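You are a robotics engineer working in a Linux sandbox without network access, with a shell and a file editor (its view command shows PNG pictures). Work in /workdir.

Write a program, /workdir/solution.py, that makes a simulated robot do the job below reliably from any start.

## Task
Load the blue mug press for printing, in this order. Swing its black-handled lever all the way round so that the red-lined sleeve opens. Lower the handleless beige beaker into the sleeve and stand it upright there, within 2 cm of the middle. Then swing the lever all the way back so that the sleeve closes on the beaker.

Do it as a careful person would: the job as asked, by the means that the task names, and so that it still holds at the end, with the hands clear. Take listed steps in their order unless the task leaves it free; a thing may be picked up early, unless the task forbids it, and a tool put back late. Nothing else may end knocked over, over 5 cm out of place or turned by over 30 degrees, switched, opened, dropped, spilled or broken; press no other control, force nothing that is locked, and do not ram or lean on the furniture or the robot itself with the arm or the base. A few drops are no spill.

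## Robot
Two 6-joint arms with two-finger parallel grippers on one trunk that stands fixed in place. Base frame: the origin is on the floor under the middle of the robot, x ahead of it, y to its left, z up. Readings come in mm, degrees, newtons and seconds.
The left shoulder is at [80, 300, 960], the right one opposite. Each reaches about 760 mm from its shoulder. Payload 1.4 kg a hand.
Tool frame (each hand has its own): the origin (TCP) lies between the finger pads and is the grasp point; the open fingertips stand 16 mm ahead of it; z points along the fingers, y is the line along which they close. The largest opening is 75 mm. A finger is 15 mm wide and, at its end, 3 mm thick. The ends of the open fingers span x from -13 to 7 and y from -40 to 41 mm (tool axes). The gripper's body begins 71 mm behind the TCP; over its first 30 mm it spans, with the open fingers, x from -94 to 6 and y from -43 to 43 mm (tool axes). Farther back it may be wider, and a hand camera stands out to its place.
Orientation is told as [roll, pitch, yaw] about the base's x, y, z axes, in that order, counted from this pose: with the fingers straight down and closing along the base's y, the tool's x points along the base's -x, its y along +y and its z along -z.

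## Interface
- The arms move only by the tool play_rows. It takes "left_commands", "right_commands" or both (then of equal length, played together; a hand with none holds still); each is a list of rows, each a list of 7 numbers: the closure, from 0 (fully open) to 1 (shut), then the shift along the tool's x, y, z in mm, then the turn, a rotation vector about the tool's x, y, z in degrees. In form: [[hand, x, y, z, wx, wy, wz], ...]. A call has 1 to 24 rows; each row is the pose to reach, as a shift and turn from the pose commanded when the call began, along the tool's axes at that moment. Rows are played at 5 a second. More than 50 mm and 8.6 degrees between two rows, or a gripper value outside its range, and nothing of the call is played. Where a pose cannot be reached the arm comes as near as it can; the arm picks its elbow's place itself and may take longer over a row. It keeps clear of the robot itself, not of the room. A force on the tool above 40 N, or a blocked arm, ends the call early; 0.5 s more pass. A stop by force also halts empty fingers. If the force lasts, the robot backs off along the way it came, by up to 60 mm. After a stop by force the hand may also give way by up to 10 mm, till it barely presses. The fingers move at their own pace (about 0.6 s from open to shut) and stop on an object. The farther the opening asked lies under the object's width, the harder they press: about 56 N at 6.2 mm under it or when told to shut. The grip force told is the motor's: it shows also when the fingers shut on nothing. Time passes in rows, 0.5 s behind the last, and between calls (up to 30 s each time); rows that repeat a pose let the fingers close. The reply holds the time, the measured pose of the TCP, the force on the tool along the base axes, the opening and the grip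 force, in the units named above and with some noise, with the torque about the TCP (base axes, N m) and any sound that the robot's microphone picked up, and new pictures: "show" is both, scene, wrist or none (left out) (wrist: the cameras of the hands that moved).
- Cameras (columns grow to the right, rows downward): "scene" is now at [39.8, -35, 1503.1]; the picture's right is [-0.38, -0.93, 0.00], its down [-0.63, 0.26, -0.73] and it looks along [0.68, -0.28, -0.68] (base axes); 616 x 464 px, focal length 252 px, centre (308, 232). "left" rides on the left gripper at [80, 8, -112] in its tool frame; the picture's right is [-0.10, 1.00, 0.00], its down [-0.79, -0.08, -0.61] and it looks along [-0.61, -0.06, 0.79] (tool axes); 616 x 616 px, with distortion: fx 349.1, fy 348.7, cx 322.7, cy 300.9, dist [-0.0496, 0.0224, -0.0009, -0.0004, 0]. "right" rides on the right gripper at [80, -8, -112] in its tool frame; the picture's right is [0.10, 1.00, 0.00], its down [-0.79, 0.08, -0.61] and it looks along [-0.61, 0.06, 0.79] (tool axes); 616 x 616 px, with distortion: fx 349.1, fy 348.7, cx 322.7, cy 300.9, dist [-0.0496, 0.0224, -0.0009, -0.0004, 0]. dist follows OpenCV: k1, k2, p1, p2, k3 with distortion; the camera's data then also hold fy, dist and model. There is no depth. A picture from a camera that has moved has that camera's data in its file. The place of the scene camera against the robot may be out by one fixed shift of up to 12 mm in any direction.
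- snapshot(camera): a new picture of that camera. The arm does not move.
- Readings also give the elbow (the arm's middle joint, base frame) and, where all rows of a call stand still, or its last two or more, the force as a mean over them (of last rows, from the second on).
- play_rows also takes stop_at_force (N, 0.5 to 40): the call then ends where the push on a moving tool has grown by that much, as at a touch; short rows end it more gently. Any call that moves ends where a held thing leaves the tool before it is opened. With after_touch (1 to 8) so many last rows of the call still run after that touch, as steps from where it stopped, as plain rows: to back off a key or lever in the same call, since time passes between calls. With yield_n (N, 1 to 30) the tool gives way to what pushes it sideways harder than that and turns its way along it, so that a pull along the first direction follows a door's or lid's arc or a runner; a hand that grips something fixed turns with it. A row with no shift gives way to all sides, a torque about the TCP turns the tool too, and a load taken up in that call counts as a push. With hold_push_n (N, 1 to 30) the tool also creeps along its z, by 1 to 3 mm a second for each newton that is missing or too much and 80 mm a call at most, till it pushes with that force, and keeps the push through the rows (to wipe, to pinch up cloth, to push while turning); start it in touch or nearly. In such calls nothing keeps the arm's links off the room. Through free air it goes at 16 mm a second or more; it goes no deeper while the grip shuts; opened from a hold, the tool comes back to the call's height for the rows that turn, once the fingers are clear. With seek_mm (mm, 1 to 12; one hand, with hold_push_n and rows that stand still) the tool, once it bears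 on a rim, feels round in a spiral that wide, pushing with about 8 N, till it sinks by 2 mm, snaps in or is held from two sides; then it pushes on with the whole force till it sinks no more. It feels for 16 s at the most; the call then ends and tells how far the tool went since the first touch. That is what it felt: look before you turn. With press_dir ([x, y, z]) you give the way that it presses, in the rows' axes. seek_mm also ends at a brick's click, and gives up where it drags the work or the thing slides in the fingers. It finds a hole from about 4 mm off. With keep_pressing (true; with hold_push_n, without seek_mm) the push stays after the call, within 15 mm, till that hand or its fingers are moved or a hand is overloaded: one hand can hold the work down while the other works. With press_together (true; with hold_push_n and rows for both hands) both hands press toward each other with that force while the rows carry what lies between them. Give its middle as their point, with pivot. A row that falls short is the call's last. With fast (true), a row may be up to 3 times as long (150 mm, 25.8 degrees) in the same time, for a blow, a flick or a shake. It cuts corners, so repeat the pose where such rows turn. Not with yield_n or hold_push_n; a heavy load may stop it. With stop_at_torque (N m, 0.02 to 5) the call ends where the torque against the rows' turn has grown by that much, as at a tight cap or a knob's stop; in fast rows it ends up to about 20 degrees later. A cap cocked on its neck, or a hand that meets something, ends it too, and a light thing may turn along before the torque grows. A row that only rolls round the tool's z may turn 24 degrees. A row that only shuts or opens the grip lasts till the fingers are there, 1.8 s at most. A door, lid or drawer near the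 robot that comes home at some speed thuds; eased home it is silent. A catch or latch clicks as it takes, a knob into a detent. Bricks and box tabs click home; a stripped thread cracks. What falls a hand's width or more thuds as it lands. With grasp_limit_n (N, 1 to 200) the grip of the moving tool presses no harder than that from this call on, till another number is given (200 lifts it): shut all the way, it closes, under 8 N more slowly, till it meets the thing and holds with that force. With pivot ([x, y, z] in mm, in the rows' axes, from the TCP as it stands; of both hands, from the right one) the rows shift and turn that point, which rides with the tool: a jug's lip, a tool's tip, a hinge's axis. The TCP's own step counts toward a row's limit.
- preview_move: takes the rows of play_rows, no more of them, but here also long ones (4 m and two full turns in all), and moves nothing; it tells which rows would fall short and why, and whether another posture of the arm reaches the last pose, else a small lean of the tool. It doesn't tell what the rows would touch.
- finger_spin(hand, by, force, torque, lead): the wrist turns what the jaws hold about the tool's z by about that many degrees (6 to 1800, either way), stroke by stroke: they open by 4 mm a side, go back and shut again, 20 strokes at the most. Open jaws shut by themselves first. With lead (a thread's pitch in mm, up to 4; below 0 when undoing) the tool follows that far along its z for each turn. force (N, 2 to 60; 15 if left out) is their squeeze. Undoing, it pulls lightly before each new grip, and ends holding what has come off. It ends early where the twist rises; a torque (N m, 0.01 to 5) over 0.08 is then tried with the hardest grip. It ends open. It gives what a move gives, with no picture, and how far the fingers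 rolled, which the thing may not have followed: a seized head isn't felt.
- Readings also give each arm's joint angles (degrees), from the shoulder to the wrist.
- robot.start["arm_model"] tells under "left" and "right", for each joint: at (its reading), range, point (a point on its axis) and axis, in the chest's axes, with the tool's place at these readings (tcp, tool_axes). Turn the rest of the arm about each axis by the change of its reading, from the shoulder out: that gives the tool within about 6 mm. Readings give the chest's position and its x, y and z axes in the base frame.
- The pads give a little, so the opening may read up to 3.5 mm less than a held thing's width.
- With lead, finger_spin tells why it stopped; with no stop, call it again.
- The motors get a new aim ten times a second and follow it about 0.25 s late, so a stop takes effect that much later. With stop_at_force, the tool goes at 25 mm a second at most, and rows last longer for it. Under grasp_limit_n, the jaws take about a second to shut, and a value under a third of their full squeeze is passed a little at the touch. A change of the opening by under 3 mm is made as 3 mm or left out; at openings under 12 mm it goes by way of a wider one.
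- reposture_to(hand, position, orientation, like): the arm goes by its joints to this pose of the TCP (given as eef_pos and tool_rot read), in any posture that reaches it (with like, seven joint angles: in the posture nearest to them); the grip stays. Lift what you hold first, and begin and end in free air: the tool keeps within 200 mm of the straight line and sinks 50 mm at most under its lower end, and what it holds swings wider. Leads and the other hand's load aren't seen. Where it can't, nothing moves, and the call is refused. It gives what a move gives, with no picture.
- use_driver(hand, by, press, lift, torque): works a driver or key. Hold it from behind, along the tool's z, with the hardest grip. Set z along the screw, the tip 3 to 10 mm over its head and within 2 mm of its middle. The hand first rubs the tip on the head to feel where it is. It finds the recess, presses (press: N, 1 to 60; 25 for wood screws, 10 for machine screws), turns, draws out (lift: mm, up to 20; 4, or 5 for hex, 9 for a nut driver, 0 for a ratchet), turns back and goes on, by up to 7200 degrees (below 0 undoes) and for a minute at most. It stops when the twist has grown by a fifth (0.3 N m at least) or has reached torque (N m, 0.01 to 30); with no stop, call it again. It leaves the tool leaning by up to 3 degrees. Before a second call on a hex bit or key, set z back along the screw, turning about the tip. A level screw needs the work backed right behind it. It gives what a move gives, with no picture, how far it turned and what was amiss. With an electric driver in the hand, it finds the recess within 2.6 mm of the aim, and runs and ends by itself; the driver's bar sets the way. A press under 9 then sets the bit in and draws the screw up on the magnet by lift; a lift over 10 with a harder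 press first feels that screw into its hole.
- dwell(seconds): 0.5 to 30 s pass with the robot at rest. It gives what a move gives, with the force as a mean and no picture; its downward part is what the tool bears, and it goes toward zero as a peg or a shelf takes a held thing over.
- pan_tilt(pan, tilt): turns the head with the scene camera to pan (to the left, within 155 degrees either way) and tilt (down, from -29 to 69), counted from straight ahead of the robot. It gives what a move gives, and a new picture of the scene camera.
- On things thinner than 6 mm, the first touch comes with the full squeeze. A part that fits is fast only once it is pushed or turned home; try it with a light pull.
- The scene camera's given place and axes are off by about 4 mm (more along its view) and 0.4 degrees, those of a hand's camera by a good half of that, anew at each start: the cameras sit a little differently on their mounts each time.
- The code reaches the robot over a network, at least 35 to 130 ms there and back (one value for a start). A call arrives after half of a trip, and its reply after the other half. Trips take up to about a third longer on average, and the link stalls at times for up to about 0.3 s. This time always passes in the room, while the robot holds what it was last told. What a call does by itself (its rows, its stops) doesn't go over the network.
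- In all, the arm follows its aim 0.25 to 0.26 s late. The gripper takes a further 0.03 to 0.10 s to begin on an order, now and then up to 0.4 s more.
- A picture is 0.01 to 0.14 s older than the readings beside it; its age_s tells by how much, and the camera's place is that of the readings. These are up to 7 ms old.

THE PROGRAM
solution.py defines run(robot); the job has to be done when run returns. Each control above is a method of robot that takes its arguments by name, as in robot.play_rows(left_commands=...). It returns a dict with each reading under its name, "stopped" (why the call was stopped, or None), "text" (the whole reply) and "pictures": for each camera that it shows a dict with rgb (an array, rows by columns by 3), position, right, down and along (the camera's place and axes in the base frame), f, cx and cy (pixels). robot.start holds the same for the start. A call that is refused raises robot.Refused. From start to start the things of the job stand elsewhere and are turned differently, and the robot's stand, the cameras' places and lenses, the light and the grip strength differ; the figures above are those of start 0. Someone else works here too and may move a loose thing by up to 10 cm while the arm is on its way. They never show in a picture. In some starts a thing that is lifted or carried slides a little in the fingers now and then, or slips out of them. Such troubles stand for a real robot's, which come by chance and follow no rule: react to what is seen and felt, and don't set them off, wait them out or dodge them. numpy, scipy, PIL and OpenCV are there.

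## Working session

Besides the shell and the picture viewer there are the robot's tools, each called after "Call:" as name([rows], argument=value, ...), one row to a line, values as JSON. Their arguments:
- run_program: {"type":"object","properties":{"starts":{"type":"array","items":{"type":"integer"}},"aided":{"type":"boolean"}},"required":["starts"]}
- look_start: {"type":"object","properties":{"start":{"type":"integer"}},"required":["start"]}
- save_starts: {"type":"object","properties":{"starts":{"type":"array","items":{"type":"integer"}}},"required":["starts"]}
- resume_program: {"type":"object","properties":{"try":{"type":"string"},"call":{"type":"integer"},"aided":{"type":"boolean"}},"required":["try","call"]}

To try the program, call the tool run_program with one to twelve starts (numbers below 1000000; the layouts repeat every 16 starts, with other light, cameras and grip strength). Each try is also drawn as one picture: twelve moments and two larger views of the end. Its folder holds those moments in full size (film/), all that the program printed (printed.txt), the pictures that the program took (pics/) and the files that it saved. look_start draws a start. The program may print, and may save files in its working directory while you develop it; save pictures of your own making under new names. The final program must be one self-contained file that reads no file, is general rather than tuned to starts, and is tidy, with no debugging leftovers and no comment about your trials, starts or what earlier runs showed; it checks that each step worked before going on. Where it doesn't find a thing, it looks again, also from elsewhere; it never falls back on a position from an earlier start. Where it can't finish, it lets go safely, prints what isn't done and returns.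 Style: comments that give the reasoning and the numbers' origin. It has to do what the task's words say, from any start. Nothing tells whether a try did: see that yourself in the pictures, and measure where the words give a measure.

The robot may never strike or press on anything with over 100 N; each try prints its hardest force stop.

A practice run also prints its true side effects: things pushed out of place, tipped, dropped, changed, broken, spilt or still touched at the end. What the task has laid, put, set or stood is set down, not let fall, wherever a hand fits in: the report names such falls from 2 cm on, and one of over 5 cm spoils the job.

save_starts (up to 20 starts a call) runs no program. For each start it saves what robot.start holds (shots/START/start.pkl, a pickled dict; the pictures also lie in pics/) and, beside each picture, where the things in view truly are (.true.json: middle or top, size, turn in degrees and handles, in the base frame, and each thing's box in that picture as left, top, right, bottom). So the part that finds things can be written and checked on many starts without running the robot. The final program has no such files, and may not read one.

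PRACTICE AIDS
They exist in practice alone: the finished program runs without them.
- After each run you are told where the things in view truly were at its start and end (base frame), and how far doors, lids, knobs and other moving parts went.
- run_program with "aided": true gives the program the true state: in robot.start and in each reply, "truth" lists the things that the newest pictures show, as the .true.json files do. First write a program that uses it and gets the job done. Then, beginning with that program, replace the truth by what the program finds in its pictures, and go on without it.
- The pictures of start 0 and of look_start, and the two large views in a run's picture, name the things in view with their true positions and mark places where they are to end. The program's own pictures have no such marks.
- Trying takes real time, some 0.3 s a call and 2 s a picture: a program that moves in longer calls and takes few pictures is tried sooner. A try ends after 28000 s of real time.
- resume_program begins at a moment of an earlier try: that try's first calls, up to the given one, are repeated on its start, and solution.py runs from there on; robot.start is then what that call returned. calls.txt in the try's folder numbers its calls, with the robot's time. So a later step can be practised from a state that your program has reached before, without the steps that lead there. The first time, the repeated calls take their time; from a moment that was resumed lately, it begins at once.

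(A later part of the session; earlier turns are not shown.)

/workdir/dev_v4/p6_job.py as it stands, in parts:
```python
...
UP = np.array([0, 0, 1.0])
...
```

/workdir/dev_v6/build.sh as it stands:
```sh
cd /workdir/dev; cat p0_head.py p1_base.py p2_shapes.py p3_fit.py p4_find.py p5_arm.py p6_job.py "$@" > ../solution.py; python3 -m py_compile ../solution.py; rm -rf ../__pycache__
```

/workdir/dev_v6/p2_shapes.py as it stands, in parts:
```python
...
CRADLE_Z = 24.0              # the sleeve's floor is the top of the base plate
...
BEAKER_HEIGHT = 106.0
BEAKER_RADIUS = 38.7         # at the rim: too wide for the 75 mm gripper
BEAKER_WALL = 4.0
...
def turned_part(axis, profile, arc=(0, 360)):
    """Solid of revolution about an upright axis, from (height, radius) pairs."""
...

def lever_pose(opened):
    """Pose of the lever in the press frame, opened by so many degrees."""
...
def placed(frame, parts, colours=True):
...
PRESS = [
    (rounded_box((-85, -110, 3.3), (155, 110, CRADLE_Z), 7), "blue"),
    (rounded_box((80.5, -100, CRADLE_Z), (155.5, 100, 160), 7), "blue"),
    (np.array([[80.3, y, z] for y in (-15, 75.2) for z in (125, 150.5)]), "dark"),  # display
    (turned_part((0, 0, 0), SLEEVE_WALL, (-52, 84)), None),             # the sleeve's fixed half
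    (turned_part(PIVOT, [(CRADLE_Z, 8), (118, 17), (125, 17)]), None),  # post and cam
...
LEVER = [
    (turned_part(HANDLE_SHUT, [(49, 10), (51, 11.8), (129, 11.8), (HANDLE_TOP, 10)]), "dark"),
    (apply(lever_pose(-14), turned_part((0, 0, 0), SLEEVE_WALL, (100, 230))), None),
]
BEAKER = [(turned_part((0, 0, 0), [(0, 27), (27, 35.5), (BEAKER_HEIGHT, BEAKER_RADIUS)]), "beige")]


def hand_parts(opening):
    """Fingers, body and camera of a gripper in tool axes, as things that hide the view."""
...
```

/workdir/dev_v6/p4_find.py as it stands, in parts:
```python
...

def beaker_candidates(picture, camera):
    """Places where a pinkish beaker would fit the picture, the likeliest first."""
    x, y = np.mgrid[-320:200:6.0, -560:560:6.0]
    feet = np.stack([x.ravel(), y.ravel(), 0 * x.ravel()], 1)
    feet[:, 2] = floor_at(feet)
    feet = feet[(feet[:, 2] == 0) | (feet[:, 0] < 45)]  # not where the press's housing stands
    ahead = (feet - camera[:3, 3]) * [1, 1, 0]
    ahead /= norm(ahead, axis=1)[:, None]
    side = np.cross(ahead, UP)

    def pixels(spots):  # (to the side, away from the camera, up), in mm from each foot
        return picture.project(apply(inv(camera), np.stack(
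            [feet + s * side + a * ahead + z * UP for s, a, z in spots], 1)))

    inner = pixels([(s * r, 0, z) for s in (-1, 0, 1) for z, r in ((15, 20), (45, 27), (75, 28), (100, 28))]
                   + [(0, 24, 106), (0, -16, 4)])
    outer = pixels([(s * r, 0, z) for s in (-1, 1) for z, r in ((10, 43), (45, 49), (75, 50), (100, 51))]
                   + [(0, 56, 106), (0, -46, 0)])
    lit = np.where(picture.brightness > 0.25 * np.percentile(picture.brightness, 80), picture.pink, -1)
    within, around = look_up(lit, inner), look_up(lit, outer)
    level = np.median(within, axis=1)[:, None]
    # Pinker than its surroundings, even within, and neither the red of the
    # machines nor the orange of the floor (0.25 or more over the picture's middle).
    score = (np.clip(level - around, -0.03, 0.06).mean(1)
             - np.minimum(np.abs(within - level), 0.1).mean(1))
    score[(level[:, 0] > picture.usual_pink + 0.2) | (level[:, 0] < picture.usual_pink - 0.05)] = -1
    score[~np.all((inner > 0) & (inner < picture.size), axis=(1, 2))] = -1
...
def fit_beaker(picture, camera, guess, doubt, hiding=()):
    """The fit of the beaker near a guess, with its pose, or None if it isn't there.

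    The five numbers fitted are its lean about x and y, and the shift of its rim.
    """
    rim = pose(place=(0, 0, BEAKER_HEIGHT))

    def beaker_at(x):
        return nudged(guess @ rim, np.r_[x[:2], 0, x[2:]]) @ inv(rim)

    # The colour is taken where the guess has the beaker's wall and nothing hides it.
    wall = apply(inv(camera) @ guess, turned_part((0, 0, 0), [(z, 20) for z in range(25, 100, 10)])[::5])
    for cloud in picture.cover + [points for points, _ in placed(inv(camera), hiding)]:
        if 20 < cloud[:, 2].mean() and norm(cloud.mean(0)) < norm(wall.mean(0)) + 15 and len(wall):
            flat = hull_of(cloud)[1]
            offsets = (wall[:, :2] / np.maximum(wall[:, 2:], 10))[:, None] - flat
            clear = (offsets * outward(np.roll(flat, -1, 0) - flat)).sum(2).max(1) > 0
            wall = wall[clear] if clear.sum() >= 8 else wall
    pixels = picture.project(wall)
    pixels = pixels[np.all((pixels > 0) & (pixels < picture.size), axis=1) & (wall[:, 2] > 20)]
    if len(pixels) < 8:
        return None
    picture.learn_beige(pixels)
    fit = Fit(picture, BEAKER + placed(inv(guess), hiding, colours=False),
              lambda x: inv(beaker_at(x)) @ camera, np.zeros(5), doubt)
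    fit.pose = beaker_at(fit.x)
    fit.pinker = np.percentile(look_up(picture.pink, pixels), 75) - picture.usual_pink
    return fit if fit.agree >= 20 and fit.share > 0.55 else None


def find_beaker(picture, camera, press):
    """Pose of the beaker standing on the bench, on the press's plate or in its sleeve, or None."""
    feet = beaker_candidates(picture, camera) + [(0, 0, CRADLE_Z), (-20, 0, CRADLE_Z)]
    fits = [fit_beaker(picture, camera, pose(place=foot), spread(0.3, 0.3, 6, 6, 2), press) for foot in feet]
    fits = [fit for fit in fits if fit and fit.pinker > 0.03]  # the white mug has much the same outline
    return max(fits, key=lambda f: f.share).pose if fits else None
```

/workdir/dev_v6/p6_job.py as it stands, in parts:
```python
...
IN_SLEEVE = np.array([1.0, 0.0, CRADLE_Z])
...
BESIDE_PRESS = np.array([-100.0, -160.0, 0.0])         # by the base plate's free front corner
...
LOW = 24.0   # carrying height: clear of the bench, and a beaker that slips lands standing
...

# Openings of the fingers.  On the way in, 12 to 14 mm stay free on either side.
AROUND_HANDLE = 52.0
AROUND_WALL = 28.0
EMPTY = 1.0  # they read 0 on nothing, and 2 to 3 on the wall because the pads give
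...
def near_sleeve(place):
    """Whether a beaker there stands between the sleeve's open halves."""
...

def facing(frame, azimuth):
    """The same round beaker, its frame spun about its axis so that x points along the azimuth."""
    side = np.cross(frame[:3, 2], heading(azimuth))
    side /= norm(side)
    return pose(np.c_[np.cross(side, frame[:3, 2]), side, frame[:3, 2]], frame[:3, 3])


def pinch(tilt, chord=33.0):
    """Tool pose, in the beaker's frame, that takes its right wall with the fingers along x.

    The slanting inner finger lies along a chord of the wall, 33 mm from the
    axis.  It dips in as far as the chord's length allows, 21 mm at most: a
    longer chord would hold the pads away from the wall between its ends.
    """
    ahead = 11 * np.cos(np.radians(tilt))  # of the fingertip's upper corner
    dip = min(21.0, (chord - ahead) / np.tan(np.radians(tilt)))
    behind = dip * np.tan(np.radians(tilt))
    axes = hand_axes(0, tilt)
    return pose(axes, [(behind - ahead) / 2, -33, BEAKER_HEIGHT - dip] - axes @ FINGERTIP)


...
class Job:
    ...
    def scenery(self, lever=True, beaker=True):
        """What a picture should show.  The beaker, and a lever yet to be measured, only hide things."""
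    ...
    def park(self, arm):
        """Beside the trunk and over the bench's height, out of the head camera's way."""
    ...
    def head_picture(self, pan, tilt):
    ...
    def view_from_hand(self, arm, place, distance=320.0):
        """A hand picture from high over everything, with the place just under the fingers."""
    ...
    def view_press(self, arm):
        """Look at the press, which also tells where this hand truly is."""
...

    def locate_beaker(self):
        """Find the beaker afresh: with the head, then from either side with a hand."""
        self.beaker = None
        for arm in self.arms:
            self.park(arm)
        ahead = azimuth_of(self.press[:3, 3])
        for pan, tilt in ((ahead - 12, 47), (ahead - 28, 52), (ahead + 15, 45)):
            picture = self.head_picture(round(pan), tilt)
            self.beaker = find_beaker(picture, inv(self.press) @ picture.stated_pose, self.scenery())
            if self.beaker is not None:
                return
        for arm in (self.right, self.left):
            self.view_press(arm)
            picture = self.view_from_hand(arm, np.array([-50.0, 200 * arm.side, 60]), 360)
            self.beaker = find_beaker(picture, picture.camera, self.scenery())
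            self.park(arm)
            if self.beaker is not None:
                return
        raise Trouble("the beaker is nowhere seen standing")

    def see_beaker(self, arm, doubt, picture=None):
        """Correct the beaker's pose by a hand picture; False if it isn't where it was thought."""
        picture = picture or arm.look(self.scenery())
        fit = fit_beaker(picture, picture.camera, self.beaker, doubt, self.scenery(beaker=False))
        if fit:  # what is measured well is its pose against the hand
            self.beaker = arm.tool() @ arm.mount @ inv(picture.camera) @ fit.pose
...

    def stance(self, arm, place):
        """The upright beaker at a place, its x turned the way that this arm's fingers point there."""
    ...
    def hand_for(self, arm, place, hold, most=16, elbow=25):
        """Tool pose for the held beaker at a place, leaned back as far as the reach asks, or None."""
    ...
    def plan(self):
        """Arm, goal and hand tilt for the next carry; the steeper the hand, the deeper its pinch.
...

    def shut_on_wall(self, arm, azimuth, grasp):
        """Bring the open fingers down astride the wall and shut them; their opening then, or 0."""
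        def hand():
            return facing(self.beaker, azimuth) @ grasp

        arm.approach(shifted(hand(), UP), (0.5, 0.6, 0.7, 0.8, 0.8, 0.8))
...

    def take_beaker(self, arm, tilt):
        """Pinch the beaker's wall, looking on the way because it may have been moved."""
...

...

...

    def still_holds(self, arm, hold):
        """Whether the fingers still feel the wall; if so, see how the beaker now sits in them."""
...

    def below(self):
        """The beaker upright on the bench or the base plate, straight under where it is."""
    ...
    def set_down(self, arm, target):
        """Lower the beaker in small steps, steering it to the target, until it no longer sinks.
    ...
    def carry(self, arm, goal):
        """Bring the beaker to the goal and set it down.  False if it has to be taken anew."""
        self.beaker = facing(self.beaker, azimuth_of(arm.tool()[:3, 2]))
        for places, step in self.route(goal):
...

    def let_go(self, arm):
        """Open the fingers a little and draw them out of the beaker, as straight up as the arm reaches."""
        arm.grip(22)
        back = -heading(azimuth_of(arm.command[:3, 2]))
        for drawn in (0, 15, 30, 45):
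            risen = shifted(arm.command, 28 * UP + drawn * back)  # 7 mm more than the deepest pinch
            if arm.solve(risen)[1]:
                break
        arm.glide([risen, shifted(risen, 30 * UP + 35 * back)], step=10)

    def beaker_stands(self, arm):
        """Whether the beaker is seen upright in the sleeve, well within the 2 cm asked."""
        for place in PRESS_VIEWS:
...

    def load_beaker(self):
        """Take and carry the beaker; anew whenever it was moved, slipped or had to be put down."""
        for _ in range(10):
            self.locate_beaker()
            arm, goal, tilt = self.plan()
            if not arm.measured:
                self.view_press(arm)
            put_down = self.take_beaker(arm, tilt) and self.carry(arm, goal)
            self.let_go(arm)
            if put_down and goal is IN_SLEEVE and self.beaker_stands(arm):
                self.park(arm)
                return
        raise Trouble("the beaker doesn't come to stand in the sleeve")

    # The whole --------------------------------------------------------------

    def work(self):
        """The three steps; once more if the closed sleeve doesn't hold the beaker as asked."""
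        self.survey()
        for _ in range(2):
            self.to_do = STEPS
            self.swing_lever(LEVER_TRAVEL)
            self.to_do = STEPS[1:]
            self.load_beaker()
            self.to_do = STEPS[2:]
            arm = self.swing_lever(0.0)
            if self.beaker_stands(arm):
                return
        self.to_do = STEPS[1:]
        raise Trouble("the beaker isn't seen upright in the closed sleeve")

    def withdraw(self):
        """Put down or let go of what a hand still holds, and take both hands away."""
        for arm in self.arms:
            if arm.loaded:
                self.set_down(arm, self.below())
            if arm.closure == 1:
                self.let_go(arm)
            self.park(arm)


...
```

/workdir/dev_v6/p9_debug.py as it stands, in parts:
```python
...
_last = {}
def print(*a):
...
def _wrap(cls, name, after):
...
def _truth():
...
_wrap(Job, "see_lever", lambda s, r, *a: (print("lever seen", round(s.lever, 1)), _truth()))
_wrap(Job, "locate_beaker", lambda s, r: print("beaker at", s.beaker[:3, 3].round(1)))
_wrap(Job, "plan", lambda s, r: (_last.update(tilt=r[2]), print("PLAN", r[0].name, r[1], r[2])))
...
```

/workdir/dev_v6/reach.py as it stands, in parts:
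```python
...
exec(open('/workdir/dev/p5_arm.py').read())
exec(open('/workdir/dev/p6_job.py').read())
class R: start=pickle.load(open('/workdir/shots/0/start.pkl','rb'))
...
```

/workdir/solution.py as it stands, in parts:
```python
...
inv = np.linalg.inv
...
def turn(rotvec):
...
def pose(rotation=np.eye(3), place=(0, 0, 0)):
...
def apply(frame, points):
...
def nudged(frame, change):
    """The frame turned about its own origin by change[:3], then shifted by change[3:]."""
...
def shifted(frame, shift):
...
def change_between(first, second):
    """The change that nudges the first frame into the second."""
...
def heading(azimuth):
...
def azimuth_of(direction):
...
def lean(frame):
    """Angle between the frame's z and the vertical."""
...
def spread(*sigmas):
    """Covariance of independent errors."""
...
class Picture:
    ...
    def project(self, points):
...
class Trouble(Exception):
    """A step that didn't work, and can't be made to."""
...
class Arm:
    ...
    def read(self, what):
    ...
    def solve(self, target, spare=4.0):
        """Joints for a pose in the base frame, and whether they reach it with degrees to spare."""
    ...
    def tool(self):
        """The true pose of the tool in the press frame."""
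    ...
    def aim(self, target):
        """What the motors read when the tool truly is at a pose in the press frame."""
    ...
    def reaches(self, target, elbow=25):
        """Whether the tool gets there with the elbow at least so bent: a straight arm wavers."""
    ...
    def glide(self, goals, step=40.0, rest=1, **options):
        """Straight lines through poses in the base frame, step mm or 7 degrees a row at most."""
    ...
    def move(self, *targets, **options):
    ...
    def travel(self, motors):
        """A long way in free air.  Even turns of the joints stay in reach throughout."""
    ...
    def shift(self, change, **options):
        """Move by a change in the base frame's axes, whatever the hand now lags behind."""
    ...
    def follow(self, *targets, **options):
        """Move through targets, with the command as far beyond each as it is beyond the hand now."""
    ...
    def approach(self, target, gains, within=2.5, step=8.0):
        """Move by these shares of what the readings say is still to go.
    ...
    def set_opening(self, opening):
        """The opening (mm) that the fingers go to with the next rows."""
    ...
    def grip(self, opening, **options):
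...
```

View /workdir/m1.png

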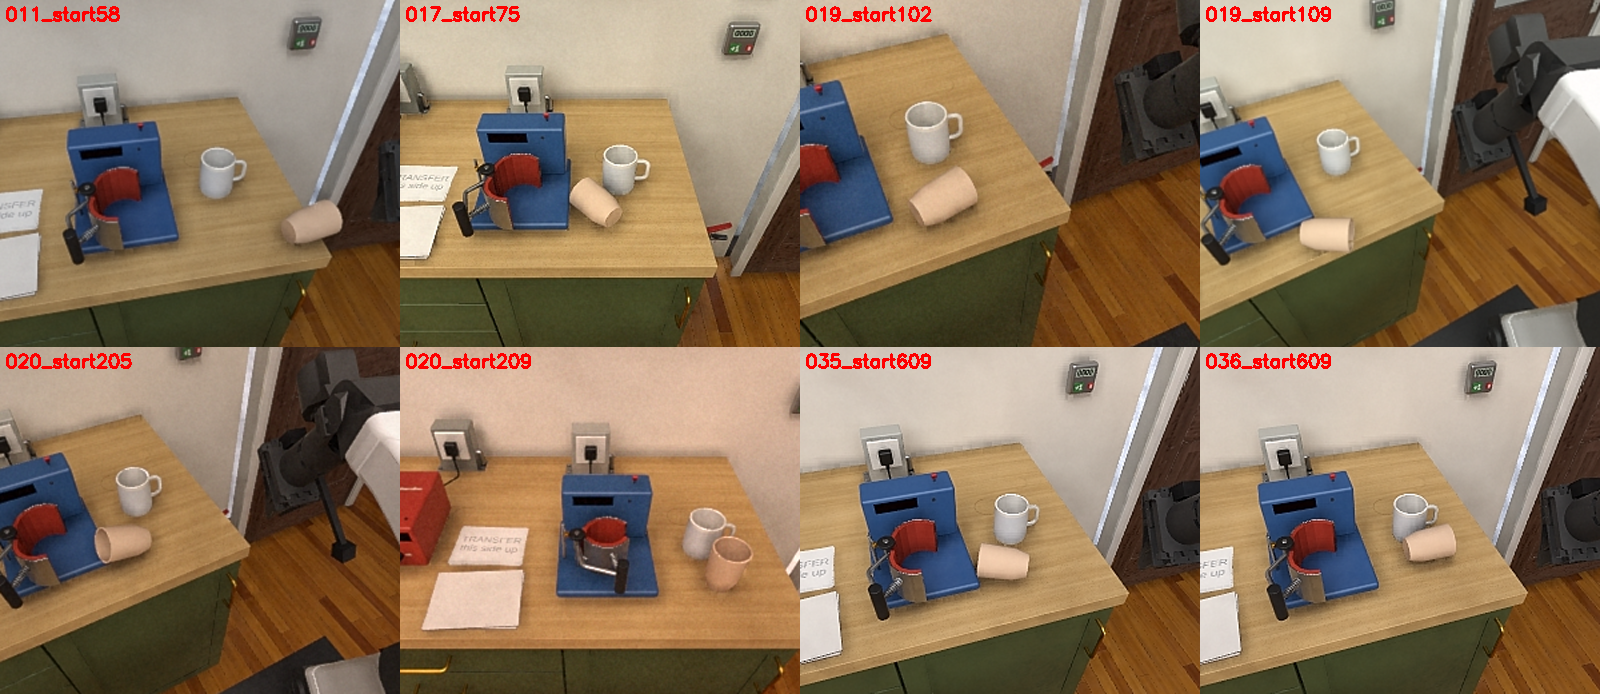

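```bash
cd /workdir; python3 - <<'E'
import re
def sub(path,old,new,count=1):
    s=open(path).read(); assert s.count(old)>=1,(path,old); open(path,'w').write(s.replace(old,new) if count==0 else s.replace(old,new,count))

# shapes
sub('dev/p2_shapes.py','''BEAKER = [(turned_part((0, 0, 0), [(0, 27), (27, 35.5), (BEAKER_HEIGHT, BEAKER_RADIUS)]), "beige")]
''','''BEAKER_SKIN = turned_part((0, 0, 0), [(0, 27), (27, 35.5), (BEAKER_HEIGHT, BEAKER_RADIUS)])
BEAKER = [(BEAKER_SKIN, "beige")]
BEAKER_MIDDLE = pose(place=(0, 0, BEAKER_HEIGHT / 2))
LYING_Z = 36.0  # of that middle, when the beaker lies on its side
''')
open('dev/p2_shapes.py','a').write('''

# What of a hand may bump into things, in tool axes: gripper with wrist, camera, and fingers.
HAND_BULK = np.vstack([np.mgrid[-94:8:5j, -45:45:5j, -200:-58:6j].reshape(3, -1).T,
                       np.mgrid[60:100:3j, -28:28:3j, -132:-92:3j].reshape(3, -1).T]
                      + [points for points, _ in hand_parts(28)[:2]])
''')

# finding
p='dev/p4_find.py'
sub(p,'''def beaker_candidates(picture, camera):
    """Places where a pinkish beaker would fit the picture, the likeliest first."""
''','''# Spots within and just outside the beaker's outline: mm to the side, away from the
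# camera and up, from the bench under its middle.  Lying, it may point any way.
STANDING_SPOTS = (
    [(s * r, 0, z) for s in (-1, 0, 1) for z, r in ((15, 20), (45, 27), (75, 28), (100, 28))]
    + [(0, 24, 106), (0, -16, 4)],
    [(s * r, 0, z) for s in (-1, 1) for z, r in ((10, 43), (45, 49), (75, 50), (100, 51))]
    + [(0, 56, 106), (0, -46, 0)])
LYING_SPOTS = [turned_part((0, 0, 0), [(LYING_Z, r)])[::5] for r in (24, 72)]


def beaker_candidates(picture, camera, spots):
    """Places where a pinkish beaker would fit the picture, the likeliest first."""
''')
s=open(p).read()
a=s.index("    def pixels(spots):"); b=s.index("    lit = np.where(")
s=s[:a]+'''    inner, outer = (picture.project(apply(inv(camera), np.stack(
        [feet + s * side + a * ahead + z * UP for s, a, z in ring], 1))) for ring in spots)
'''+s[b:]
s=s.replace('''    The five numbers fitted are its lean about x and y, and the shift of its rim.
''','''    The five numbers fitted are its lean about its own x and y, and the shift of its rim.
''').replace("return nudged(guess @ rim, np.r_[x[:2], 0, x[2:]]) @ inv(rim)","return guess @ rim @ pose(turn([*x[:2], 0]), x[2:]) @ inv(rim)")
a=s.index("def find_beaker(")
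s=s[:a]+'''def find_beaker(picture, camera, press, tipped=False):
    """Pose of the beaker on the bench, on the press's plate or in its sleeve, or None.

    With tipped, it is also looked for lying on its side.
    """
    feet = beaker_candidates(picture, camera, STANDING_SPOTS) + [(0, 0, CRADLE_Z), (-20, 0, CRADLE_Z)]
    guesses = [(pose(place=foot), spread(0.3, 0.3, 6, 6, 2)) for foot in feet]
    for place in beaker_candidates(picture, camera, LYING_SPOTS)[:2] if tipped else ():
        for azimuth in range(0, 360, 30):  # of its opening; its own x points down
            middle = pose(turn([0, 0, azimuth]) @ turn([0, 88, 0]), place + LYING_Z * UP)
            guesses.append((middle @ inv(BEAKER_MIDDLE), spread(8, 3, 4, 11, 9)))
    fits = [fit_beaker(picture, camera, guess, doubt, press) for guess, doubt in guesses]
    fits = [fit for fit in fits if fit and fit.pinker > 0.03]  # the white mug has much the same outline
    return max(fits, key=lambda f: f.share).pose if fits else None
'''
open(p,'w').write(s)

# job
p='dev/p6_job.py'
s=open(p).read()
def rep(old,new):
    global s
    assert s.count(old)==1,old
    s=s.replace(old,new)
rep('''def facing(frame, azimuth):
    """The same round beaker, its frame spun about its axis so that x points along the azimuth."""
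    side = np.cross(frame[:3, 2], heading(azimuth))
''','''def lies(frame):
    return lean(frame) > 45


def facing(frame, along):
    """The same round beaker, its frame spun about its axis so that x points along a direction."""
    side = np.cross(frame[:3, 2], along)
''')
rep('''def pinch(tilt, chord=33.0):
    """Tool pose, in the beaker's frame, that takes its right wall with the fingers along x.
''','''def pinch(tilt, wall=RIGHT_WALL, chord=33.0):
    """Tool pose, in the beaker's frame, that takes a side wall with the fingers along x.
''')
rep("[(behind - ahead) / 2, -33, BEAKER_HEIGHT - dip]","[(behind - ahead) / 2, wall, BEAKER_HEIGHT - dip]")
rep('''# Openings of the fingers.''','''LEFT_WALL, RIGHT_WALL = 33.0, -33.0     # where the fingers meet, along the beaker's y

# Openings of the fingers.''')
a=s.index("    def locate_beaker(self):"); b=s.index("    def see_beaker(")
s=s[:a]+'''    def search_by_head(self):
        ahead = azimuth_of(self.press[:3, 3])
        for pan, tilt in ((ahead - 12, 47), (ahead - 28, 52), (ahead + 15, 45)):
            picture = self.head_picture(round(pan), tilt)
            yield find_beaker(picture, inv(self.press) @ picture.stated_pose, self.scenery())

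    def search_by_hand(self):
        for arm, y in ((self.right, -200), (self.left, -130), (self.left, 200)):
            self.view_press(arm)
            picture = self.view_from_hand(arm, np.array([-60.0, y, 50]), 360)
            self.park(arm)
            yield find_beaker(picture, picture.camera, self.scenery(), tipped=True)

    def locate_beaker(self, closely):
        """Find the beaker afresh.  Only the hands' close pictures tell well whether it lies."""
        self.beaker = None
        for arm in self.arms:
            self.park(arm)
        searches = [self.search_by_head(), self.search_by_hand()]
        for search in reversed(searches) if closely else searches:
            for self.beaker in search:
                if self.beaker is not None:
                    return
        raise Trouble("the beaker is not to be seen")

'''+s[b:]
rep('''    def shut_on_wall(self, arm, azimuth, grasp):''','''    def shut_on_wall(self, arm, along, grasp):''')
rep("            return facing(self.beaker, azimuth) @ grasp\n","            return facing(self.beaker, along) @ grasp\n")
a=s.index("    def take_beaker("); b=s.index("    def still_holds(")
s=s[:a]+'''    def take_beaker(self, arm, along, tilt, wall=RIGHT_WALL):
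        """Pinch the beaker's wall, looking on the way because it may have been moved."""
        shallow, deep = pinch(tilt, wall, chord=21), pinch(tilt, wall)

        def near(offset):
            return facing(self.beaker, along) @ shifted(shallow, offset)

        arm.set_opening(AROUND_WALL)
        arm.travel(arm.aim(near(FIRST_LOOK)))
        if not self.see_beaker(arm, spread(1.5, 1.5, 8, 8, 5)):
            return False
        arm.move(near(OVER_RIM), step=20)
        if not self.see_beaker(arm, spread(1.5, 1.5, 4, 4, 3)):
            return False
        arm.approach(near(OVER_RIM), (0.8, 0.8), within=6)
        # A first, shallow pinch turns the beaker until its wall lies flat between
        # the pads.  Fingers that stay wider apart than the wall is thick are
        # wedged on it and would creep; they lie flat a little farther round.
        width = self.shut_on_wall(arm, along, shallow)
        for farther in () if near_sleeve(self.beaker[:3, 3]) or lies(self.beaker) else (27, 15):
            turned = turn([0, 0, farther]) @ along
            if width >= BEAKER_WALL + 2 and arm.reaches(facing(self.beaker, turned) @ deep, elbow=34):
                along = turned
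                arm.grip(AROUND_WALL)
                arm.approach(near(0), (1,))
                width = self.shut_on_wall(arm, along, shallow)
        arm.grip(AROUND_WALL)
        if self.see_beaker(arm, spread(1.5, 1.5, 6, 6, 3)):
            arm.loaded = self.shut_on_wall(arm, along, deep) > EMPTY
        return arm.loaded

'''+s[b:]
rep('''# Openings of the fingers.''','''# Where the hand stops to look on its way to a pinch: shifts from it, in the beaker's frame.
FIRST_LOOK = np.array([-60.0, 0.0, 55.0])
OVER_RIM = np.array([0.0, 0.0, 26.0])

# Openings of the fingers.''')
rep("self.beaker = facing(self.beaker, azimuth_of(arm.tool()[:3, 2]))","self.beaker = facing(self.beaker, arm.tool()[:3, 2])")
a=s.index("    def let_go("); b=s.index("    def beaker_stands(")
s=s[:a]+'''    def let_go(self, arm):
        """Open the fingers a little and draw them out of the beaker, as straight as the arm reaches."""
        arm.grip(22)
        out = self.beaker[:3, 2] if self.beaker is not None and lies(self.beaker) else UP
        back = -heading(azimuth_of(arm.command[:3, 2]))
        for drawn in (0, 15, 30, 45):
            free = shifted(arm.command, 28 * out + drawn * back)  # 7 mm more than the deepest pinch
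            if arm.solve(free)[1]:
                break
        arm.glide([free, shifted(free, (30 if out is UP else 110) * UP + 35 * back)], step=10)

'''+s[b:]
a=s.index("    def load_beaker("); b=s.index("    # The whole ---")
s=s[:a]+'''    def load_beaker(self):
        """Take and carry the beaker; anew whenever it was moved, slipped or had to be put down."""
        for attempt in range(12):
            self.locate_beaker(closely=self.slippery or attempt >= 4)
            if lies(self.beaker):
                self.stand_up()
                continue
            arm, goal, tilt = self.plan()
            if not arm.measured:
                self.view_press(arm)
            along = self.stance(arm, self.beaker[:3, 3])[:3, 0]
            put_down = self.take_beaker(arm, along, tilt) and self.carry(arm, goal)
            self.let_go(arm)
            if put_down and goal is IN_SLEEVE and self.beaker_stands(arm):
                self.park(arm)
                return
        raise Trouble("the beaker doesn't come to stand in the sleeve")

    # A beaker that has fallen over ------------------------------------------

    def has_room(self, hand):
        """Whether a hand there keeps 10 mm off bench and press, and over what may stand behind."""
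        points = apply(hand, HAND_BULK)
        lever = np.vstack([cloud for cloud, _ in placed(lever_pose(self.lever), LEVER)])
        for cloud in [lever] + [cloud for cloud, _ in PRESS]:
            if np.all((points > cloud.min(0) - 10) & (points < cloud.max(0) + 10), axis=1).any():
                return False
        behind = points[:, 0] > apply(self.beaker, BEAKER_SKIN)[:, 0].max() + 10
        return np.all(points[:, 2] > np.where(behind, BEAKER_HEIGHT, 10))

    def righting(self, arm, beaker):
        """Poses that turn a lying beaker upright beside the press, its lowest point kept low."""
        middle = beaker @ BEAKER_MIDDLE
        change = change_between(middle, self.stance(arm, BESIDE_PRESS) @ BEAKER_MIDDLE)
        way = [nudged(middle, share * change) @ inv(BEAKER_MIDDLE) for share in np.linspace(0, 1, 7)]
        return [shifted(place, (LOW - apply(place, BEAKER_SKIN)[:, 2].min()) * UP) for place in way]

    def plan_righting(self):
        """Arm, direction, tilt and wall of a pinch from which the lying beaker can be stood up.

        The same pinch may be set anywhere round the rim; the middle of the widest
        range of places that work leaves the most to spare.
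        """
        def works(arm, along, tilt, wall):
            beaker, grasp = facing(self.beaker, along), pinch(tilt, wall)
            hands = [beaker @ shifted(grasp, offset) for offset in (0, OVER_RIM, FIRST_LOOK)]
            hands += [shifted(hands[-1], 80 * UP)] + [place @ grasp for place in self.righting(arm, beaker)]
            return all(map(self.has_room, hands)) and all(arm.reaches(hand, 30) for hand in hands)

        alongs = [turn(spin * self.beaker[:3, 2]) @ -UP for spin in range(-90, 91, 10)]
        choices = max(([(arm, along, tilt, wall) for along in alongs if works(arm, along, tilt, wall)]
                       for tilt in (52, 60, 67, 73) for arm in self.arms for wall in (RIGHT_WALL, LEFT_WALL)),
                      key=len)
        if not choices:
            raise Trouble("the beaker has fallen over, and no hand reaches its opening")
        return choices[len(choices) // 2]

    def stand_up(self):
        """Take the lying beaker by its wall and stand it beside the press."""
        arm, along, tilt, wall = self.plan_righting()
        self.view_press(arm)
        first = facing(self.beaker, along) @ shifted(pinch(tilt, wall), FIRST_LOOK)
        arm.travel(arm.aim(shifted(first, 80 * UP)))  # the wrist turns far, so well over the bench
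        if self.take_beaker(arm, along, tilt, wall):
            self.beaker = facing(self.beaker, along)
            hold = inv(arm.tool()) @ self.beaker
            arm.follow(*(place @ inv(hold) for place in self.righting(arm, self.beaker)), step=12)
            if self.still_holds(arm, hold):
                self.set_down(arm, self.below())
        self.let_go(arm)

'''+s[b:]
open(p,'w').write(s)

p='dev/p9_debug.py'
s=open(p).read()
rep('''_wrap(Job, "locate_beaker", lambda s, r: print("beaker at", s.beaker[:3, 3].round(1)))''','''_wrap(Job, "locate_beaker", lambda s, r, **k: (print("beaker at", s.beaker[:3, 3].round(1), "middle", apply(s.press @ s.beaker, [0, 0, 53]).round(), "lean", lean(s.beaker).round(), "az", azimuth_of(s.beaker[:3, 2]).round()), _truth()))
_wrap(Job, "plan_righting", lambda s, r: (_last.update(tilt=r[2]), print("SLID: RIGHTING", r[0].name, r[1].round(2), r[2:], "az", azimuth_of(s.beaker[:3, 2]).round(), apply(s.beaker, [0, 0, 53]).round())))''')
open(p,'w').write(s)
open('dev/p8_tip.py','w').write('''
# practice only: drop the beaker from a height while moving, once
_carry = Job.carry
_state = {"done": False}
def _tipping(self, arm, goal):
    if _state["done"]:
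        return _carry(self, arm, goal)
    _state["done"] = True
    rng = np.random.default_rng(int(self.robot.start["pictures"]["scene"]["rgb"].sum()))
    self.beaker = facing(self.beaker, arm.tool()[:3, 2])
    hold = inv(arm.tool()) @ self.beaker
    place = np.array([rng.uniform(-100, -60), rng.uniform(-250, -200), 60.0])
    arm.follow(shifted(arm.tool(), 40 * UP), self.hand_for(arm, place, hold), step=15)
    base = self.hand_for(arm, place, hold) @ hold
    for _ in range(50):
        a = rng.uniform(0, 360)
        hand = nudged(base @ BEAKER_MIDDLE, np.r_[42 * np.cross(UP, heading(a)), 0, 0, 5]) @ inv(BEAKER_MIDDLE) @ inv(hold)
        if arm.reaches(hand) and self.has_room(shifted(hand, -15 * UP)):
            break
    print("LOST forced toward", round(a))
    arm.follow(hand, step=15)
    arm.set_opening(22)
    arm.shift(np.r_[0, 0, 0, -30 * hand[:3, 2] + 20 * UP], step=30)
    self.slippery = True
    return False
Job.carry = _tipping
''')
E
sh dev/build.sh p9_debug.py p8_tip.py; python3 -c "exec(open('/workdir/solution.py').read())"; rm -f log.txt
```

```text
(no output)
```

Call:
run_program(starts=[620,624,626], aided=true)

```text
start 620: the program ran to its end; ended at 437 s after 228 calls; force stops 0; side effects: none; picture: runs/038_start620/film.png
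truly, at the start (base frame, mm): mug press clamp middle [578.0, 158.0, 974.0], turned to 58.0 degrees (shut 0.0, open 58.0); bisque beaker middle [589.0, -104.0, 933.0], turned 90.0 degrees; mug press cradle top [648.0, 150.0, 904.0], turned -90.0 degrees; hardboard place mat middle [563.0, 430.0, 886.0], turned -87.0 degrees; hardboard place mat middle [563.0, 430.0, 882.0], turned -90.0 degrees; mug press jaw middle [623.0, 154.0, 949.0], turned to -0.0 degrees (shut 0.0, open 14.0); transfer card middle [728.0, 430.0, 883.0], turned -93.0 degrees; transfer card middle [728.0, 430.0, 881.0], turned -90.0 degrees; mug press middle [683.0, 150.0, 960.0], turned -90.0 degrees; mug with transfer middle [718.0, -97.0, 927.0], turned -90.0 degrees; screen bench fourth unit top drawer middle [667.0, 557.0, 741.0], slid to 0.0 (shut 0.0, open 380.0)
truly, at the end (base frame, mm): mug press clamp middle [578.0, 158.0, 974.0], turned to 57.9 degrees (shut 0.0, open 58.0); bisque beaker middle [656.0, 152.0, 958.0], turned 112.0 degrees; hardboard place mat middle [563.0, 430.0, 886.0], turned -87.0 degrees; hardboard place mat middle [563.0, 430.0, 882.0], turned -90.0 degrees; mug press jaw middle [620.0, 154.0, 949.0], turned to 2.4 degrees (shut 0.0, open 14.0)
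truly, parts that move: mug press clamp turns from 0 (shut) to 58 (open) degrees: 58 at the start, -0 to 58 on the way, 57.9 at the end; mug press jaw turns from 0 (shut) to 14 (open) degrees: -0 at the start, -0 to 2.5 on the way, 2.4 at the end; screen bench fourth unit top drawer slides from 0 (shut) to 380 (open) mm: 0 at the start, 0 to 0 on the way, 0 at the end; mug press power switch turns from -24 (shut) to 24 (open) degrees: -24 at the start, -24 to -24 on the way, -24 at the end; heat press heat dial turns from 0 (shut) to 180 (open) degrees: 0 at the start, 0 to 0 on the way, 0 at the end; heat press power switch turns from -24 (shut) to 24 (open) degrees: -24 at the start, -24 to -24 on the way, -24 at the end
LOST forced toward 131
SLID: RIGHTING right [ 0.59  0.63 -0.5 ] (52, -33.0) az 140.0 [-100. -149.   35.]
LOST
SLID: RIGHTING left [ 0.63 -0.69 -0.35] (60, 33.0) az -141.0 [-156. -224.   32.]
Done: the beaker stands in the closed sleeve, 8 mm from its middle.

start 624: the program ran to its end; ended at 145 s after 69 calls; force stops 0; side effects: bisque ware tipped; bisque ware was dropped, not set down; bisque beaker was let fall 6 cm into its place; picture: runs/038_start624/film.png
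truly, at the start (base frame, mm): mug press clamp middle [528.0, 8.0, 974.0], turned to 58.0 degrees (shut 0.0, open 58.0); bisque beaker middle [528.0, -220.0, 933.0], turned -39.0 degrees; mug press cradle top [598.0, 0.0, 904.0], turned -90.0 degrees; hardboard place mat middle [513.0, 280.0, 886.0], turned -87.0 degrees; hardboard place mat middle [513.0, 280.0, 882.0], turned -90.0 degrees; heat press heat dial middle [599.0, 465.0, 922.0], turned to 0.0 degrees (shut 0.0, open 180.0); transfer card middle [678.0, 280.0, 883.0], turned -93.0 degrees; transfer card middle [678.0, 280.0, 881.0], turned -90.0 degrees; screen bench fourth unit top drawer middle [617.0, 407.0, 741.0], slid to 0.0 (shut 0.0, open 380.0); mug with transfer middle [668.0, -247.0, 927.0], turned -90.0 degrees; mug press jaw middle [573.0, 4.0, 949.0], turned to -0.0 degrees (shut 0.0, open 14.0); screen bench fourth unit second drawer middle [617.0, 407.0, 595.0], slid to 0.0 (shut 0.0, open 380.0); mug press middle [633.0, 0.0, 960.0], turned -90.0 degrees; heat press middle [698.0, 625.0, 947.0], turned -90.0 degrees; screen bench fifth unit door middle [449.0, -162.0, 466.0], turned to 0.0 degrees (shut 0.0, open 95.0)
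truly, at the end (base frame, mm): mug press clamp middle [510.0, 87.0, 974.0], turned to 0.0 degrees (shut 0.0, open 58.0); bisque beaker middle [539.0, -136.0, 928.0], turned -52.0 degrees; mug press cradle top [598.0, 0.0, 904.0], turned -90.0 degrees; hardboard place mat middle [513.0, 280.0, 886.0], turned -87.0 degrees; hardboard place mat middle [513.0, 280.0, 882.0], turned -90.0 degrees; mug press jaw middle [530.0, 47.0, 949.0], turned to -0.0 degrees (shut 0.0, open 14.0); mug with transfer middle [668.0, -247.0, 927.0], turned -90.0 degrees; transfer card middle [678.0, 280.0, 883.0], turned -93.0 degrees; transfer card middle [678.0, 280.0, 881.0], turned -90.0 degrees
truly, parts that move: mug press clamp turns from 0 (shut) to 58 (open) degrees: 58 at the start, -0 to 58 on the way, 0 at the end; heat press heat dial turns from 0 (shut) to 180 (open) degrees: 0 at the start, 0 to 0 on the way, 0 at the end; screen bench fourth unit top drawer slides from 0 (shut) to 380 (open) mm: 0 at the start, 0 to 0 on the way, 0 at the end; mug press jaw turns from 0 (shut) to 14 (open) degrees: -0 at the start, -0 to -0 on the way, -0 at the end; screen bench fourth unit second drawer slides from 0 (shut) to 380 (open) mm: 0 at the start, 0 to 0 on the way, 0 at the end; screen bench fifth unit door turns from 0 (shut) to 95 (open) degrees: 0 at the start, 0 to 0 on the way, 0 at the end; heat press power switch turns from -24 (shut) to 24 (open) degrees: -24 at the start, -24 to -24 on the way, -24 at the end; mug press power switch turns from -24 (shut) to 24 (open) degrees: -24 at the start, -24 to -24 on the way, -24 at the end
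LOST forced toward 246
Not done: stand the beaker in the sleeve, close the sleeve on it (the beaker has fallen over, and no hand reaches its opening).

start 626: the program ran to its end; ended at 479 s after 219 calls; force stops 0; side effects: none; picture: runs/038_start626/film.png
truly, at the start (base frame, mm): mug press clamp middle [528.0, 58.0, 974.0], turned to 58.0 degrees (shut 0.0, open 58.0); bisque beaker middle [462.0, -243.0, 933.0], turned 117.0 degrees; mug press cradle top [598.0, 50.0, 904.0], turned -90.0 degrees; hardboard place mat middle [513.0, 330.0, 886.0], turned -87.0 degrees; hardboard place mat middle [513.0, 330.0, 882.0], turned -90.0 degrees; transfer card middle [678.0, 330.0, 883.0], turned -93.0 degrees; transfer card middle [678.0, 330.0, 881.0], turned -90.0 degrees; screen bench fourth unit top drawer middle [617.0, 457.0, 741.0], slid to 0.0 (shut 0.0, open 380.0); mug press jaw middle [573.0, 54.0, 949.0], turned to -0.0 degrees (shut 0.0, open 14.0); heat press power switch middle [631.0, 530.0, 1015.0], turned to -24.0 degrees (shut -24.0, open 24.0); mug with transfer middle [668.0, -197.0, 927.0], turned -90.0 degrees; mug press middle [633.0, 50.0, 960.0], turned -90.0 degrees; screen bench fourth unit second drawer middle [617.0, 457.0, 595.0], slid to 0.0 (shut 0.0, open 380.0)
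truly, at the end (base frame, mm): mug press clamp middle [528.0, 58.0, 974.0], turned to 57.9 degrees (shut 0.0, open 58.0); bisque beaker middle [607.0, 52.0, 959.0], turned 116.0 degrees; hardboard place mat middle [513.0, 330.0, 886.0], turned -87.0 degrees; hardboard place mat middle [513.0, 330.0, 882.0], turned -90.0 degrees; heat press power switch middle [631.0, 530.0, 1015.0], turned to -24.0 degrees (shut -24.0, open 24.0); heat press heat dial middle [599.0, 515.0, 922.0], turned to 0.0 degrees (shut 0.0, open 180.0); transfer card middle [678.0, 330.0, 883.0], turned -93.0 degrees; transfer card middle [678.0, 330.0, 881.0], turned -90.0 degrees; mug press jaw middle [571.0, 55.0, 949.0], turned to 2.1 degrees (shut 0.0, open 14.0); mug with transfer middle [668.0, -197.0, 927.0], turned -90.0 degrees
truly, parts that move: mug press clamp turns from 0 (shut) to 58 (open) degrees: 58 at the start, -0 to 58 on the way, 57.9 at the end; screen bench fourth unit top drawer slides from 0 (shut) to 380 (open) mm: 0 at the start, 0 to 0 on the way, 0 at the end; mug press jaw turns from 0 (shut) to 14 (open) degrees: -0 at the start, -0 to 2.2 on the way, 2.1 at the end; heat press power switch turns from -24 (shut) to 24 (open) degrees: -24 at the start, -24 to -24 on the way, -24 at the end; screen bench fourth unit second drawer slides from 0 (shut) to 380 (open) mm: 0 at the start, 0 to 0 on the way, 0 at the end; heat press heat dial turns from 0 (shut) to 180 (open) degrees: 0 at the start, 0 to 0 on the way, 0 at the end; mug press power switch turns from -24 (shut) to 24 (open) degrees: -24 at the start, -24 to -24 on the way, -24 at the end
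LOST forced toward 119
SLID: RIGHTING left [ 0.98  0.22 -0.  ] (73, -33.0) az 103.0 [ -85. -175.   36.]
SLID: RIGHTING left [ 0.98  0.21 -0.  ] (73, -33.0) az 103.0 [ -85. -175.   36.]
SLID: RIGHTING right [ 0.95  0.25 -0.18] (73, -33.0) az 108.0 [ -85. -173.   36.]
SLID: RIGHTING right [ 0.96  0.23 -0.18] (73, -33.0) az 106.0 [ -85. -174.   36.]
SLID: RIGHTING left [ 0.98  0.21 -0.  ] (73, -33.0) az 103.0 [ -86. -176.   36.]
Done: the beaker stands in the closed sleeve, 10 mm from its middle.
```

```bash
cd /workdir; f(){ sed -n "/LOST forced/,/^PLAN/p" runs/$1/log.txt | grep -v "TRUE mug" | sed -E 's/ lag \[[^]]*\]//; s/ +/ /g' | cut -c1-170; }; f 038_start620 | head -110; echo ======; f 038_start624 | grep -v " t " | head -20
```

```text
LOST forced toward 131
 left t 86.0 n 11 at [-134.7 -223.4 165.4] q [ 36.1 27.2 113.6 -65. 77.2 -0.3] F [-0.6, -0.7, 1.5] w 3.1 52.1 
 left t 87.8 n 6 at [-151.4 -203. 188.9] q [ 35.2 21.3 119.5 -68. 76.5 -0.1] F [3.3, -3.0, -1.2] w 21.8 0.2 
 left t 89.1 n 4 at [-151.4 -202.9 188.9] q [ 35.2 21.3 119.5 -68. 76.5 -0.1] F [2.8, -2.6, -0.5] w 21.8 0.1 
 left t 92.1 n 12 at [-173. -176. 252.5] q [ 33.6 8. 121.6 -58.1 75. 0.4] F [3.2, -2.5, -0.9] w 21.8 0.0 
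 left t 97.4 n 24 at [-326.8 217.3 210.5] q [-16.4 -16.9 95.6 66.8 86.1 -5.2] F [1.4, -0.4, -3.1] w 21.8 0.1 
 right t 102.9 n 24 at [-150.3 -82. 196.8] q [40.6 40.4 41. 47.8 90.4 0.5] F [-5.6, -5.4, -1.8] w 75.1 0.1 
 look right 88/117 err [ 0.6 -1.2 2.7 -0.7 6.2 -1.1] new [ 0.6 -1.2 2.7 -0.7 6.2 -1.1] sd [ 2.9 2.7 3. 13.9 14.5 16.8] True
 right t 106.5 n 13 at [-194.1 -255.3 231. ] q [27.1 24.5 48.2 72.8 92.1 2.4] F [2.7, 1.2, 0.4] w 75.1 0.1 
 look right 87/102 err [ 1.4 -1.2 3.2 1.7 9. -1.1] new [ 0.6 -0.3 0.5 -0.1 3.2 1.2] sd [0.6 0.6 0.6 3.5 3.1 3. ] True
 right t 110.8 n 17 at [-330.5 -523.7 225.3] q [-16.4 -16.9 94.7 67.9 86.5 -5.2] F [2.4, 1.2, 2.9] w 75.1 0.0 
beaker at [ -59.3 -183.5 30.3] middle [554. 12. 908.] lean 85.0 az 140.0
 TRUE bisque beaker [551.0, 4.0, 912.0] 88 None
SLID: RIGHTING right [ 0.59 0.63 -0.5 ] (52, -33.0) az 140.0 [-100. -149. 35.]
 right t 126.3 n 24 at [-148.4 -79.2 198.6] q [40.6 42.5 36. 51.6 92.4 2.3] F [1.5, 0.5, 1.7] w 75.1 0.0 
 look right 89/117 err [ 0.8 -1.1 2.8 -0.4 5.9 -1.4] new [ 0.1 0.1 0. 0.3 -0.6 -0.2] sd [0.4 0.3 0.4 1.4 1.9 1.6] True
 right t 131.5 n 21 at [-195.3 -112.2 174.7] q [ 56.7 24. 88.7 15.4 132.8 -77.9] F [1.5, 2.5, -0.4] w 75.1 0.1 
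 right t 134.1 n 10 at [-205.4 -111.8 111.1] q [ 57.9 26.5 100.8 0.2 133.6 -77.7] F [0.2, -0.7, 2.3] w 28.6 0.1 
 look right 67/82 err [ 0.1 0.1 2.7 0.7 8.6 -2.1] new [-0. 0.1 0.1 -0.8 1.1 0.8] sd [0.8 0.6 0.7 5.1 6. 5.6] True
 beaker 115 146 foot [ -59.1 -184.3 30.5] lean 86.5
 TRUE bisque beaker [551.0, 4.0, 912.0] 88 None
 right t 136.8 n 8 at [-153.7 -88.5 73.8] q [ 54.4 40.5 88.3 -2.8 132.7 -80.4] F [-3.3, -3.1, 1.2] w 28.6 0.1 
 look right 71/88 err [ 0.1 0.1 3. -0.1 10.4 -2.2] new [-0. 0. 0.3 -1.1 1.8 -0.2] sd [0.5 0.5 0.5 2.2 3. 2.6] True
 beaker 98 118 foot [ -59.1 -184.6 30.9] lean 86.9
 TRUE bisque beaker [551.0, 4.0, 912.0] 88 None
 right t 138.3 n 2 at [-150.4 -84.4 69.9] q [ 54.2 42. 86.8 -2.8 132.9 -80.5] F [-0.5, -0.1, 1.2] w 28.6 0.1 
 right t 140.1 n 6 at [-140. -94.2 69.6] q [ 52.7 42.1 86.9 -3.6 132.4 -81.4] F [0.7, 2.7, 1.4] w 28.6 0.1 
 right t 141.0 n 2 at [-134.7 -100.1 67.2] q [ 51.8 42.2 87.6 -4.5 131.8 -82. ] F [-1.2, -0.5, 0.9] w 28.6 0.1 
 right t 142.0 n 2 at [-132.2 -102.8 67.5] q [ 51.4 42.1 87.6 -4.7 131.6 -82.2] F [0.6, 2.8, 0.3] w 28.6 0.1 
 look right 78/96 err [-0. -0.1 3. 0.3 10.3 -2.4] new [-0.1 -0. 0.1 -0.1 -0.2 -0.4] sd [0.3 0.4 0.4 1.4 2. 1.7] True
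 beaker 112 137 foot [ -59.4 -184.7 31.2] lean 87.3
 TRUE bisque beaker [551.0, 4.0, 912.0] 88 None
 right t 144.1 n 4 at [-130.3 -101.8 71.4] q [ 51.3 42. 87.6 -5.7 131.5 -82.9] F [0.8, 1.4, 0.5] w 8.2 51.9 
 width 8.2
 right t 145.7 n 4 at [-131.3 -102.3 69.7] q [ 51.4 42. 87.6 -5.1 131.6 -82.9] F [-0.3, 0.0, 0.3] w 28.2 0.1 
 look right 78/97 err [-0.1 -0.1 3. 0.8 10.1 -2.3] new [-0. -0. 0. 0.4 -0.1 0. ] sd [0.2 0.4 0.3 1.1 1.6 1.5] True
 beaker 109 139 foot [ -58.4 -184.1 30.9] lean 87.3
 TRUE bisque beaker [552.0, 5.0, 912.0] 88 None
 right t 147.0 n 2 at [-127.2 -105.8 68.1] q [ 50.8 42.2 87.5 -5.1 131.1 -82.9] F [-3.5, -4.0, 1.7] w 28.2 0.0 
 right t 148.0 n 2 at [-123.9 -105.9 64.8] q [ 50.5 42.9 86.9 -5.1 130.8 -83. ] F [-4.3, -3.8, 0.2] w 28.2 0.0 
 right t 148.9 n 2 at [-119.7 -103.5 66.3] q [ 50.3 43.7 85.4 -5. 130.8 -83. ] F [-3.7, -3.2, 0.3] w 28.2 0.1 
 look right 80/100 err [-0.1 -0.2 3.1 0.6 10. -2.2] new [-0. -0. 0. -0.1 -0.1 -0. ] sd [0.2 0.3 0.3 1.1 1.4 1.4] True
 beaker 129 151 foot [ -59. -184.4 31.4] lean 87.7
 TRUE bisque beaker [552.0, 5.0, 912.0] 88 None
 right t 150.3 n 2 at [-119.4 -103.6 65.1] q [ 50.3 43.9 85.3 -5. 130.8 -83.2] F [-4.0, -4.1, 0.4] w 28.2 0.1 
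 right t 151.8 n 4 at [-118.6 -104.4 66.9] q [ 50.3 44. 85.3 -5.5 131.4 -84. ] F [-2.5, -4.0, 1.6] w 11.9 52.3 
 width 11.9
 right t 158.0 n 25 at [ -87.9 -196.6 107.9] q [ 29.8 33.6 71.3 27.4 101.9 8.6] F [4.1, 2.3, 0.4] w 11.6 51.8 
 look right 41/42 err [ 0.4 -1.1 3.2 -0.9 8.1 -2.9] new [-0.1 -0.2 0.2 -2.2 0.3 -1.4] sd [0.7 0.7 0.5 3. 3.3 4.7] True
 beaker 123 144 foot [-101.5 -169.9 4.6] lean 3.8
 TRUE bisque beaker [550.0, -13.0, 935.0] 4 None
 hold [ 1.3 -0.7 0.1 -2.6 -0.5 0.4] True
 right t 159.5 n 2 at [ -89.7 -195.6 106.2] q [ 29.8 33.6 71.4 27. 101.9 8.6] F [5.8, 4.0, 2.1] w 11.6 52.3 
 right t 160.4 n 2 at [ -90.1 -195.6 106. ] q [ 29.8 33.2 72.3 26.1 101.9 8.7] F [5.4, 3.7, 1.9] w 11.6 51.7 
 right t 161.4 n 2 at [ -89.5 -194.7 105.6] q [ 29.9 33.1 72.9 25.2 101.9 8.7] F [4.6, 3.0, 3.1] w 11.6 52.0 
 set down True [ -99.5 -167.3 3.7]
 right t 163.0 n 4 at [ -88.9 -195. 106.3] q [ 29.9 33.1 72.9 25.2 101.9 8.7] F [1.3, 0.9, 0.6] w 21.8 0.0 
 right t 165.9 n 12 at [-119.5 -202.2 160. ] q [ 30.8 25.8 71.7 33.7 102. 9.5] F [4.1, 1.2, 0.6] w 21.8 0.0 
 right t 170.5 n 20 at [-327.2 -525.5 226.4] q [-16.4 -16.9 94.8 67. 86.6 -5.2] F [1.3, 0.1, 1.3] w 21.8 0.1 
 right t 176.0 n 24 at [-147.8 -80.1 200.1] q [40.6 42.6 35.5 51.8 92.5 2.3] F [0.9, -1.3, 0.2] w 21.8 0.1 
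 look right 84/117 err [ 0.9 -1.1 3. 0.2 6.6 -1.9] new [ 0.1 -0. 0.2 0.7 0.7 -0.5] sd [0.3 0.2 0.3 1. 1.3 1.1] True
 right t 179.4 n 13 at [-194.3 -254.4 233.5] q [27.2 24.5 47.8 73.3 92.9 2.7] F [2.4, 2.8, 1.2] w 21.8 0.1 
 look right 65/91 err [ 1.5 -1.2 3.2 1.9 8.5 -1.6] new [ 0.1 -0. 0. -0.2 0.2 -0.2] sd [0.3 0.3 0.3 1.7 1.8 1.9] True
 right t 183.5 n 17 at [-330.3 -524. 224.3] q [-16.4 -16.9 94.9 67.7 86.5 -5.3] F [1.9, 0.7, 2.3] w 21.8 0.1 
beaker at [ -98.6 -167.5 1.8] middle [555. -6. 929.] lean 0.0 az -164.0
 TRUE bisque beaker [551.0, -14.0, 933.0] 0 None
PLAN left [ 1. 0. 24.] 54
======
LOST forced toward 246
 look right 87/112 err [-1.4 -3.4 3.3 -1.3 1.6 6.2] new [-0. -0. -0.1 0.2 0.1 -0.2] sd [0.3 0.3 0.3 1.3 1.6 1.4] True
 look right 78/92 err [-2. -3. 3.7 -2.1 -1.5 5.6] new [ 0.2 -0.2 0.1 -0.4 -0.4 -0.3] sd [0.5 0.5 0.5 2.8 2.5 2.6] True
 look left 96/116 err [ 2.9 0.3 -3.2 0.7 3.9 -5.4] new [ 0. -0.1 0.2 -0.5 -0.7 -0.2] sd [0.3 0.4 0.3 1.4 1.5 1.5] True
 look left 78/85 err [ 3.3 -0.2 -3.3 2.1 5.3 -7.5] new [ 0.2 0.3 -0. 0. 0.3 -1.3] sd [0.4 0.4 0.4 2. 1.9 1.6] True
beaker at [ -81.1 -178.5 27. ] middle [ 539. -137. 929.] lean 64.0 az 65.0
 TRUE bisque beaker [539.0, -136.0, 928.0] 63 None
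Not done: stand the beaker in the sleeve, close the sleeve on it (the beaker has fallen over, and no hand reaches its opening).
```

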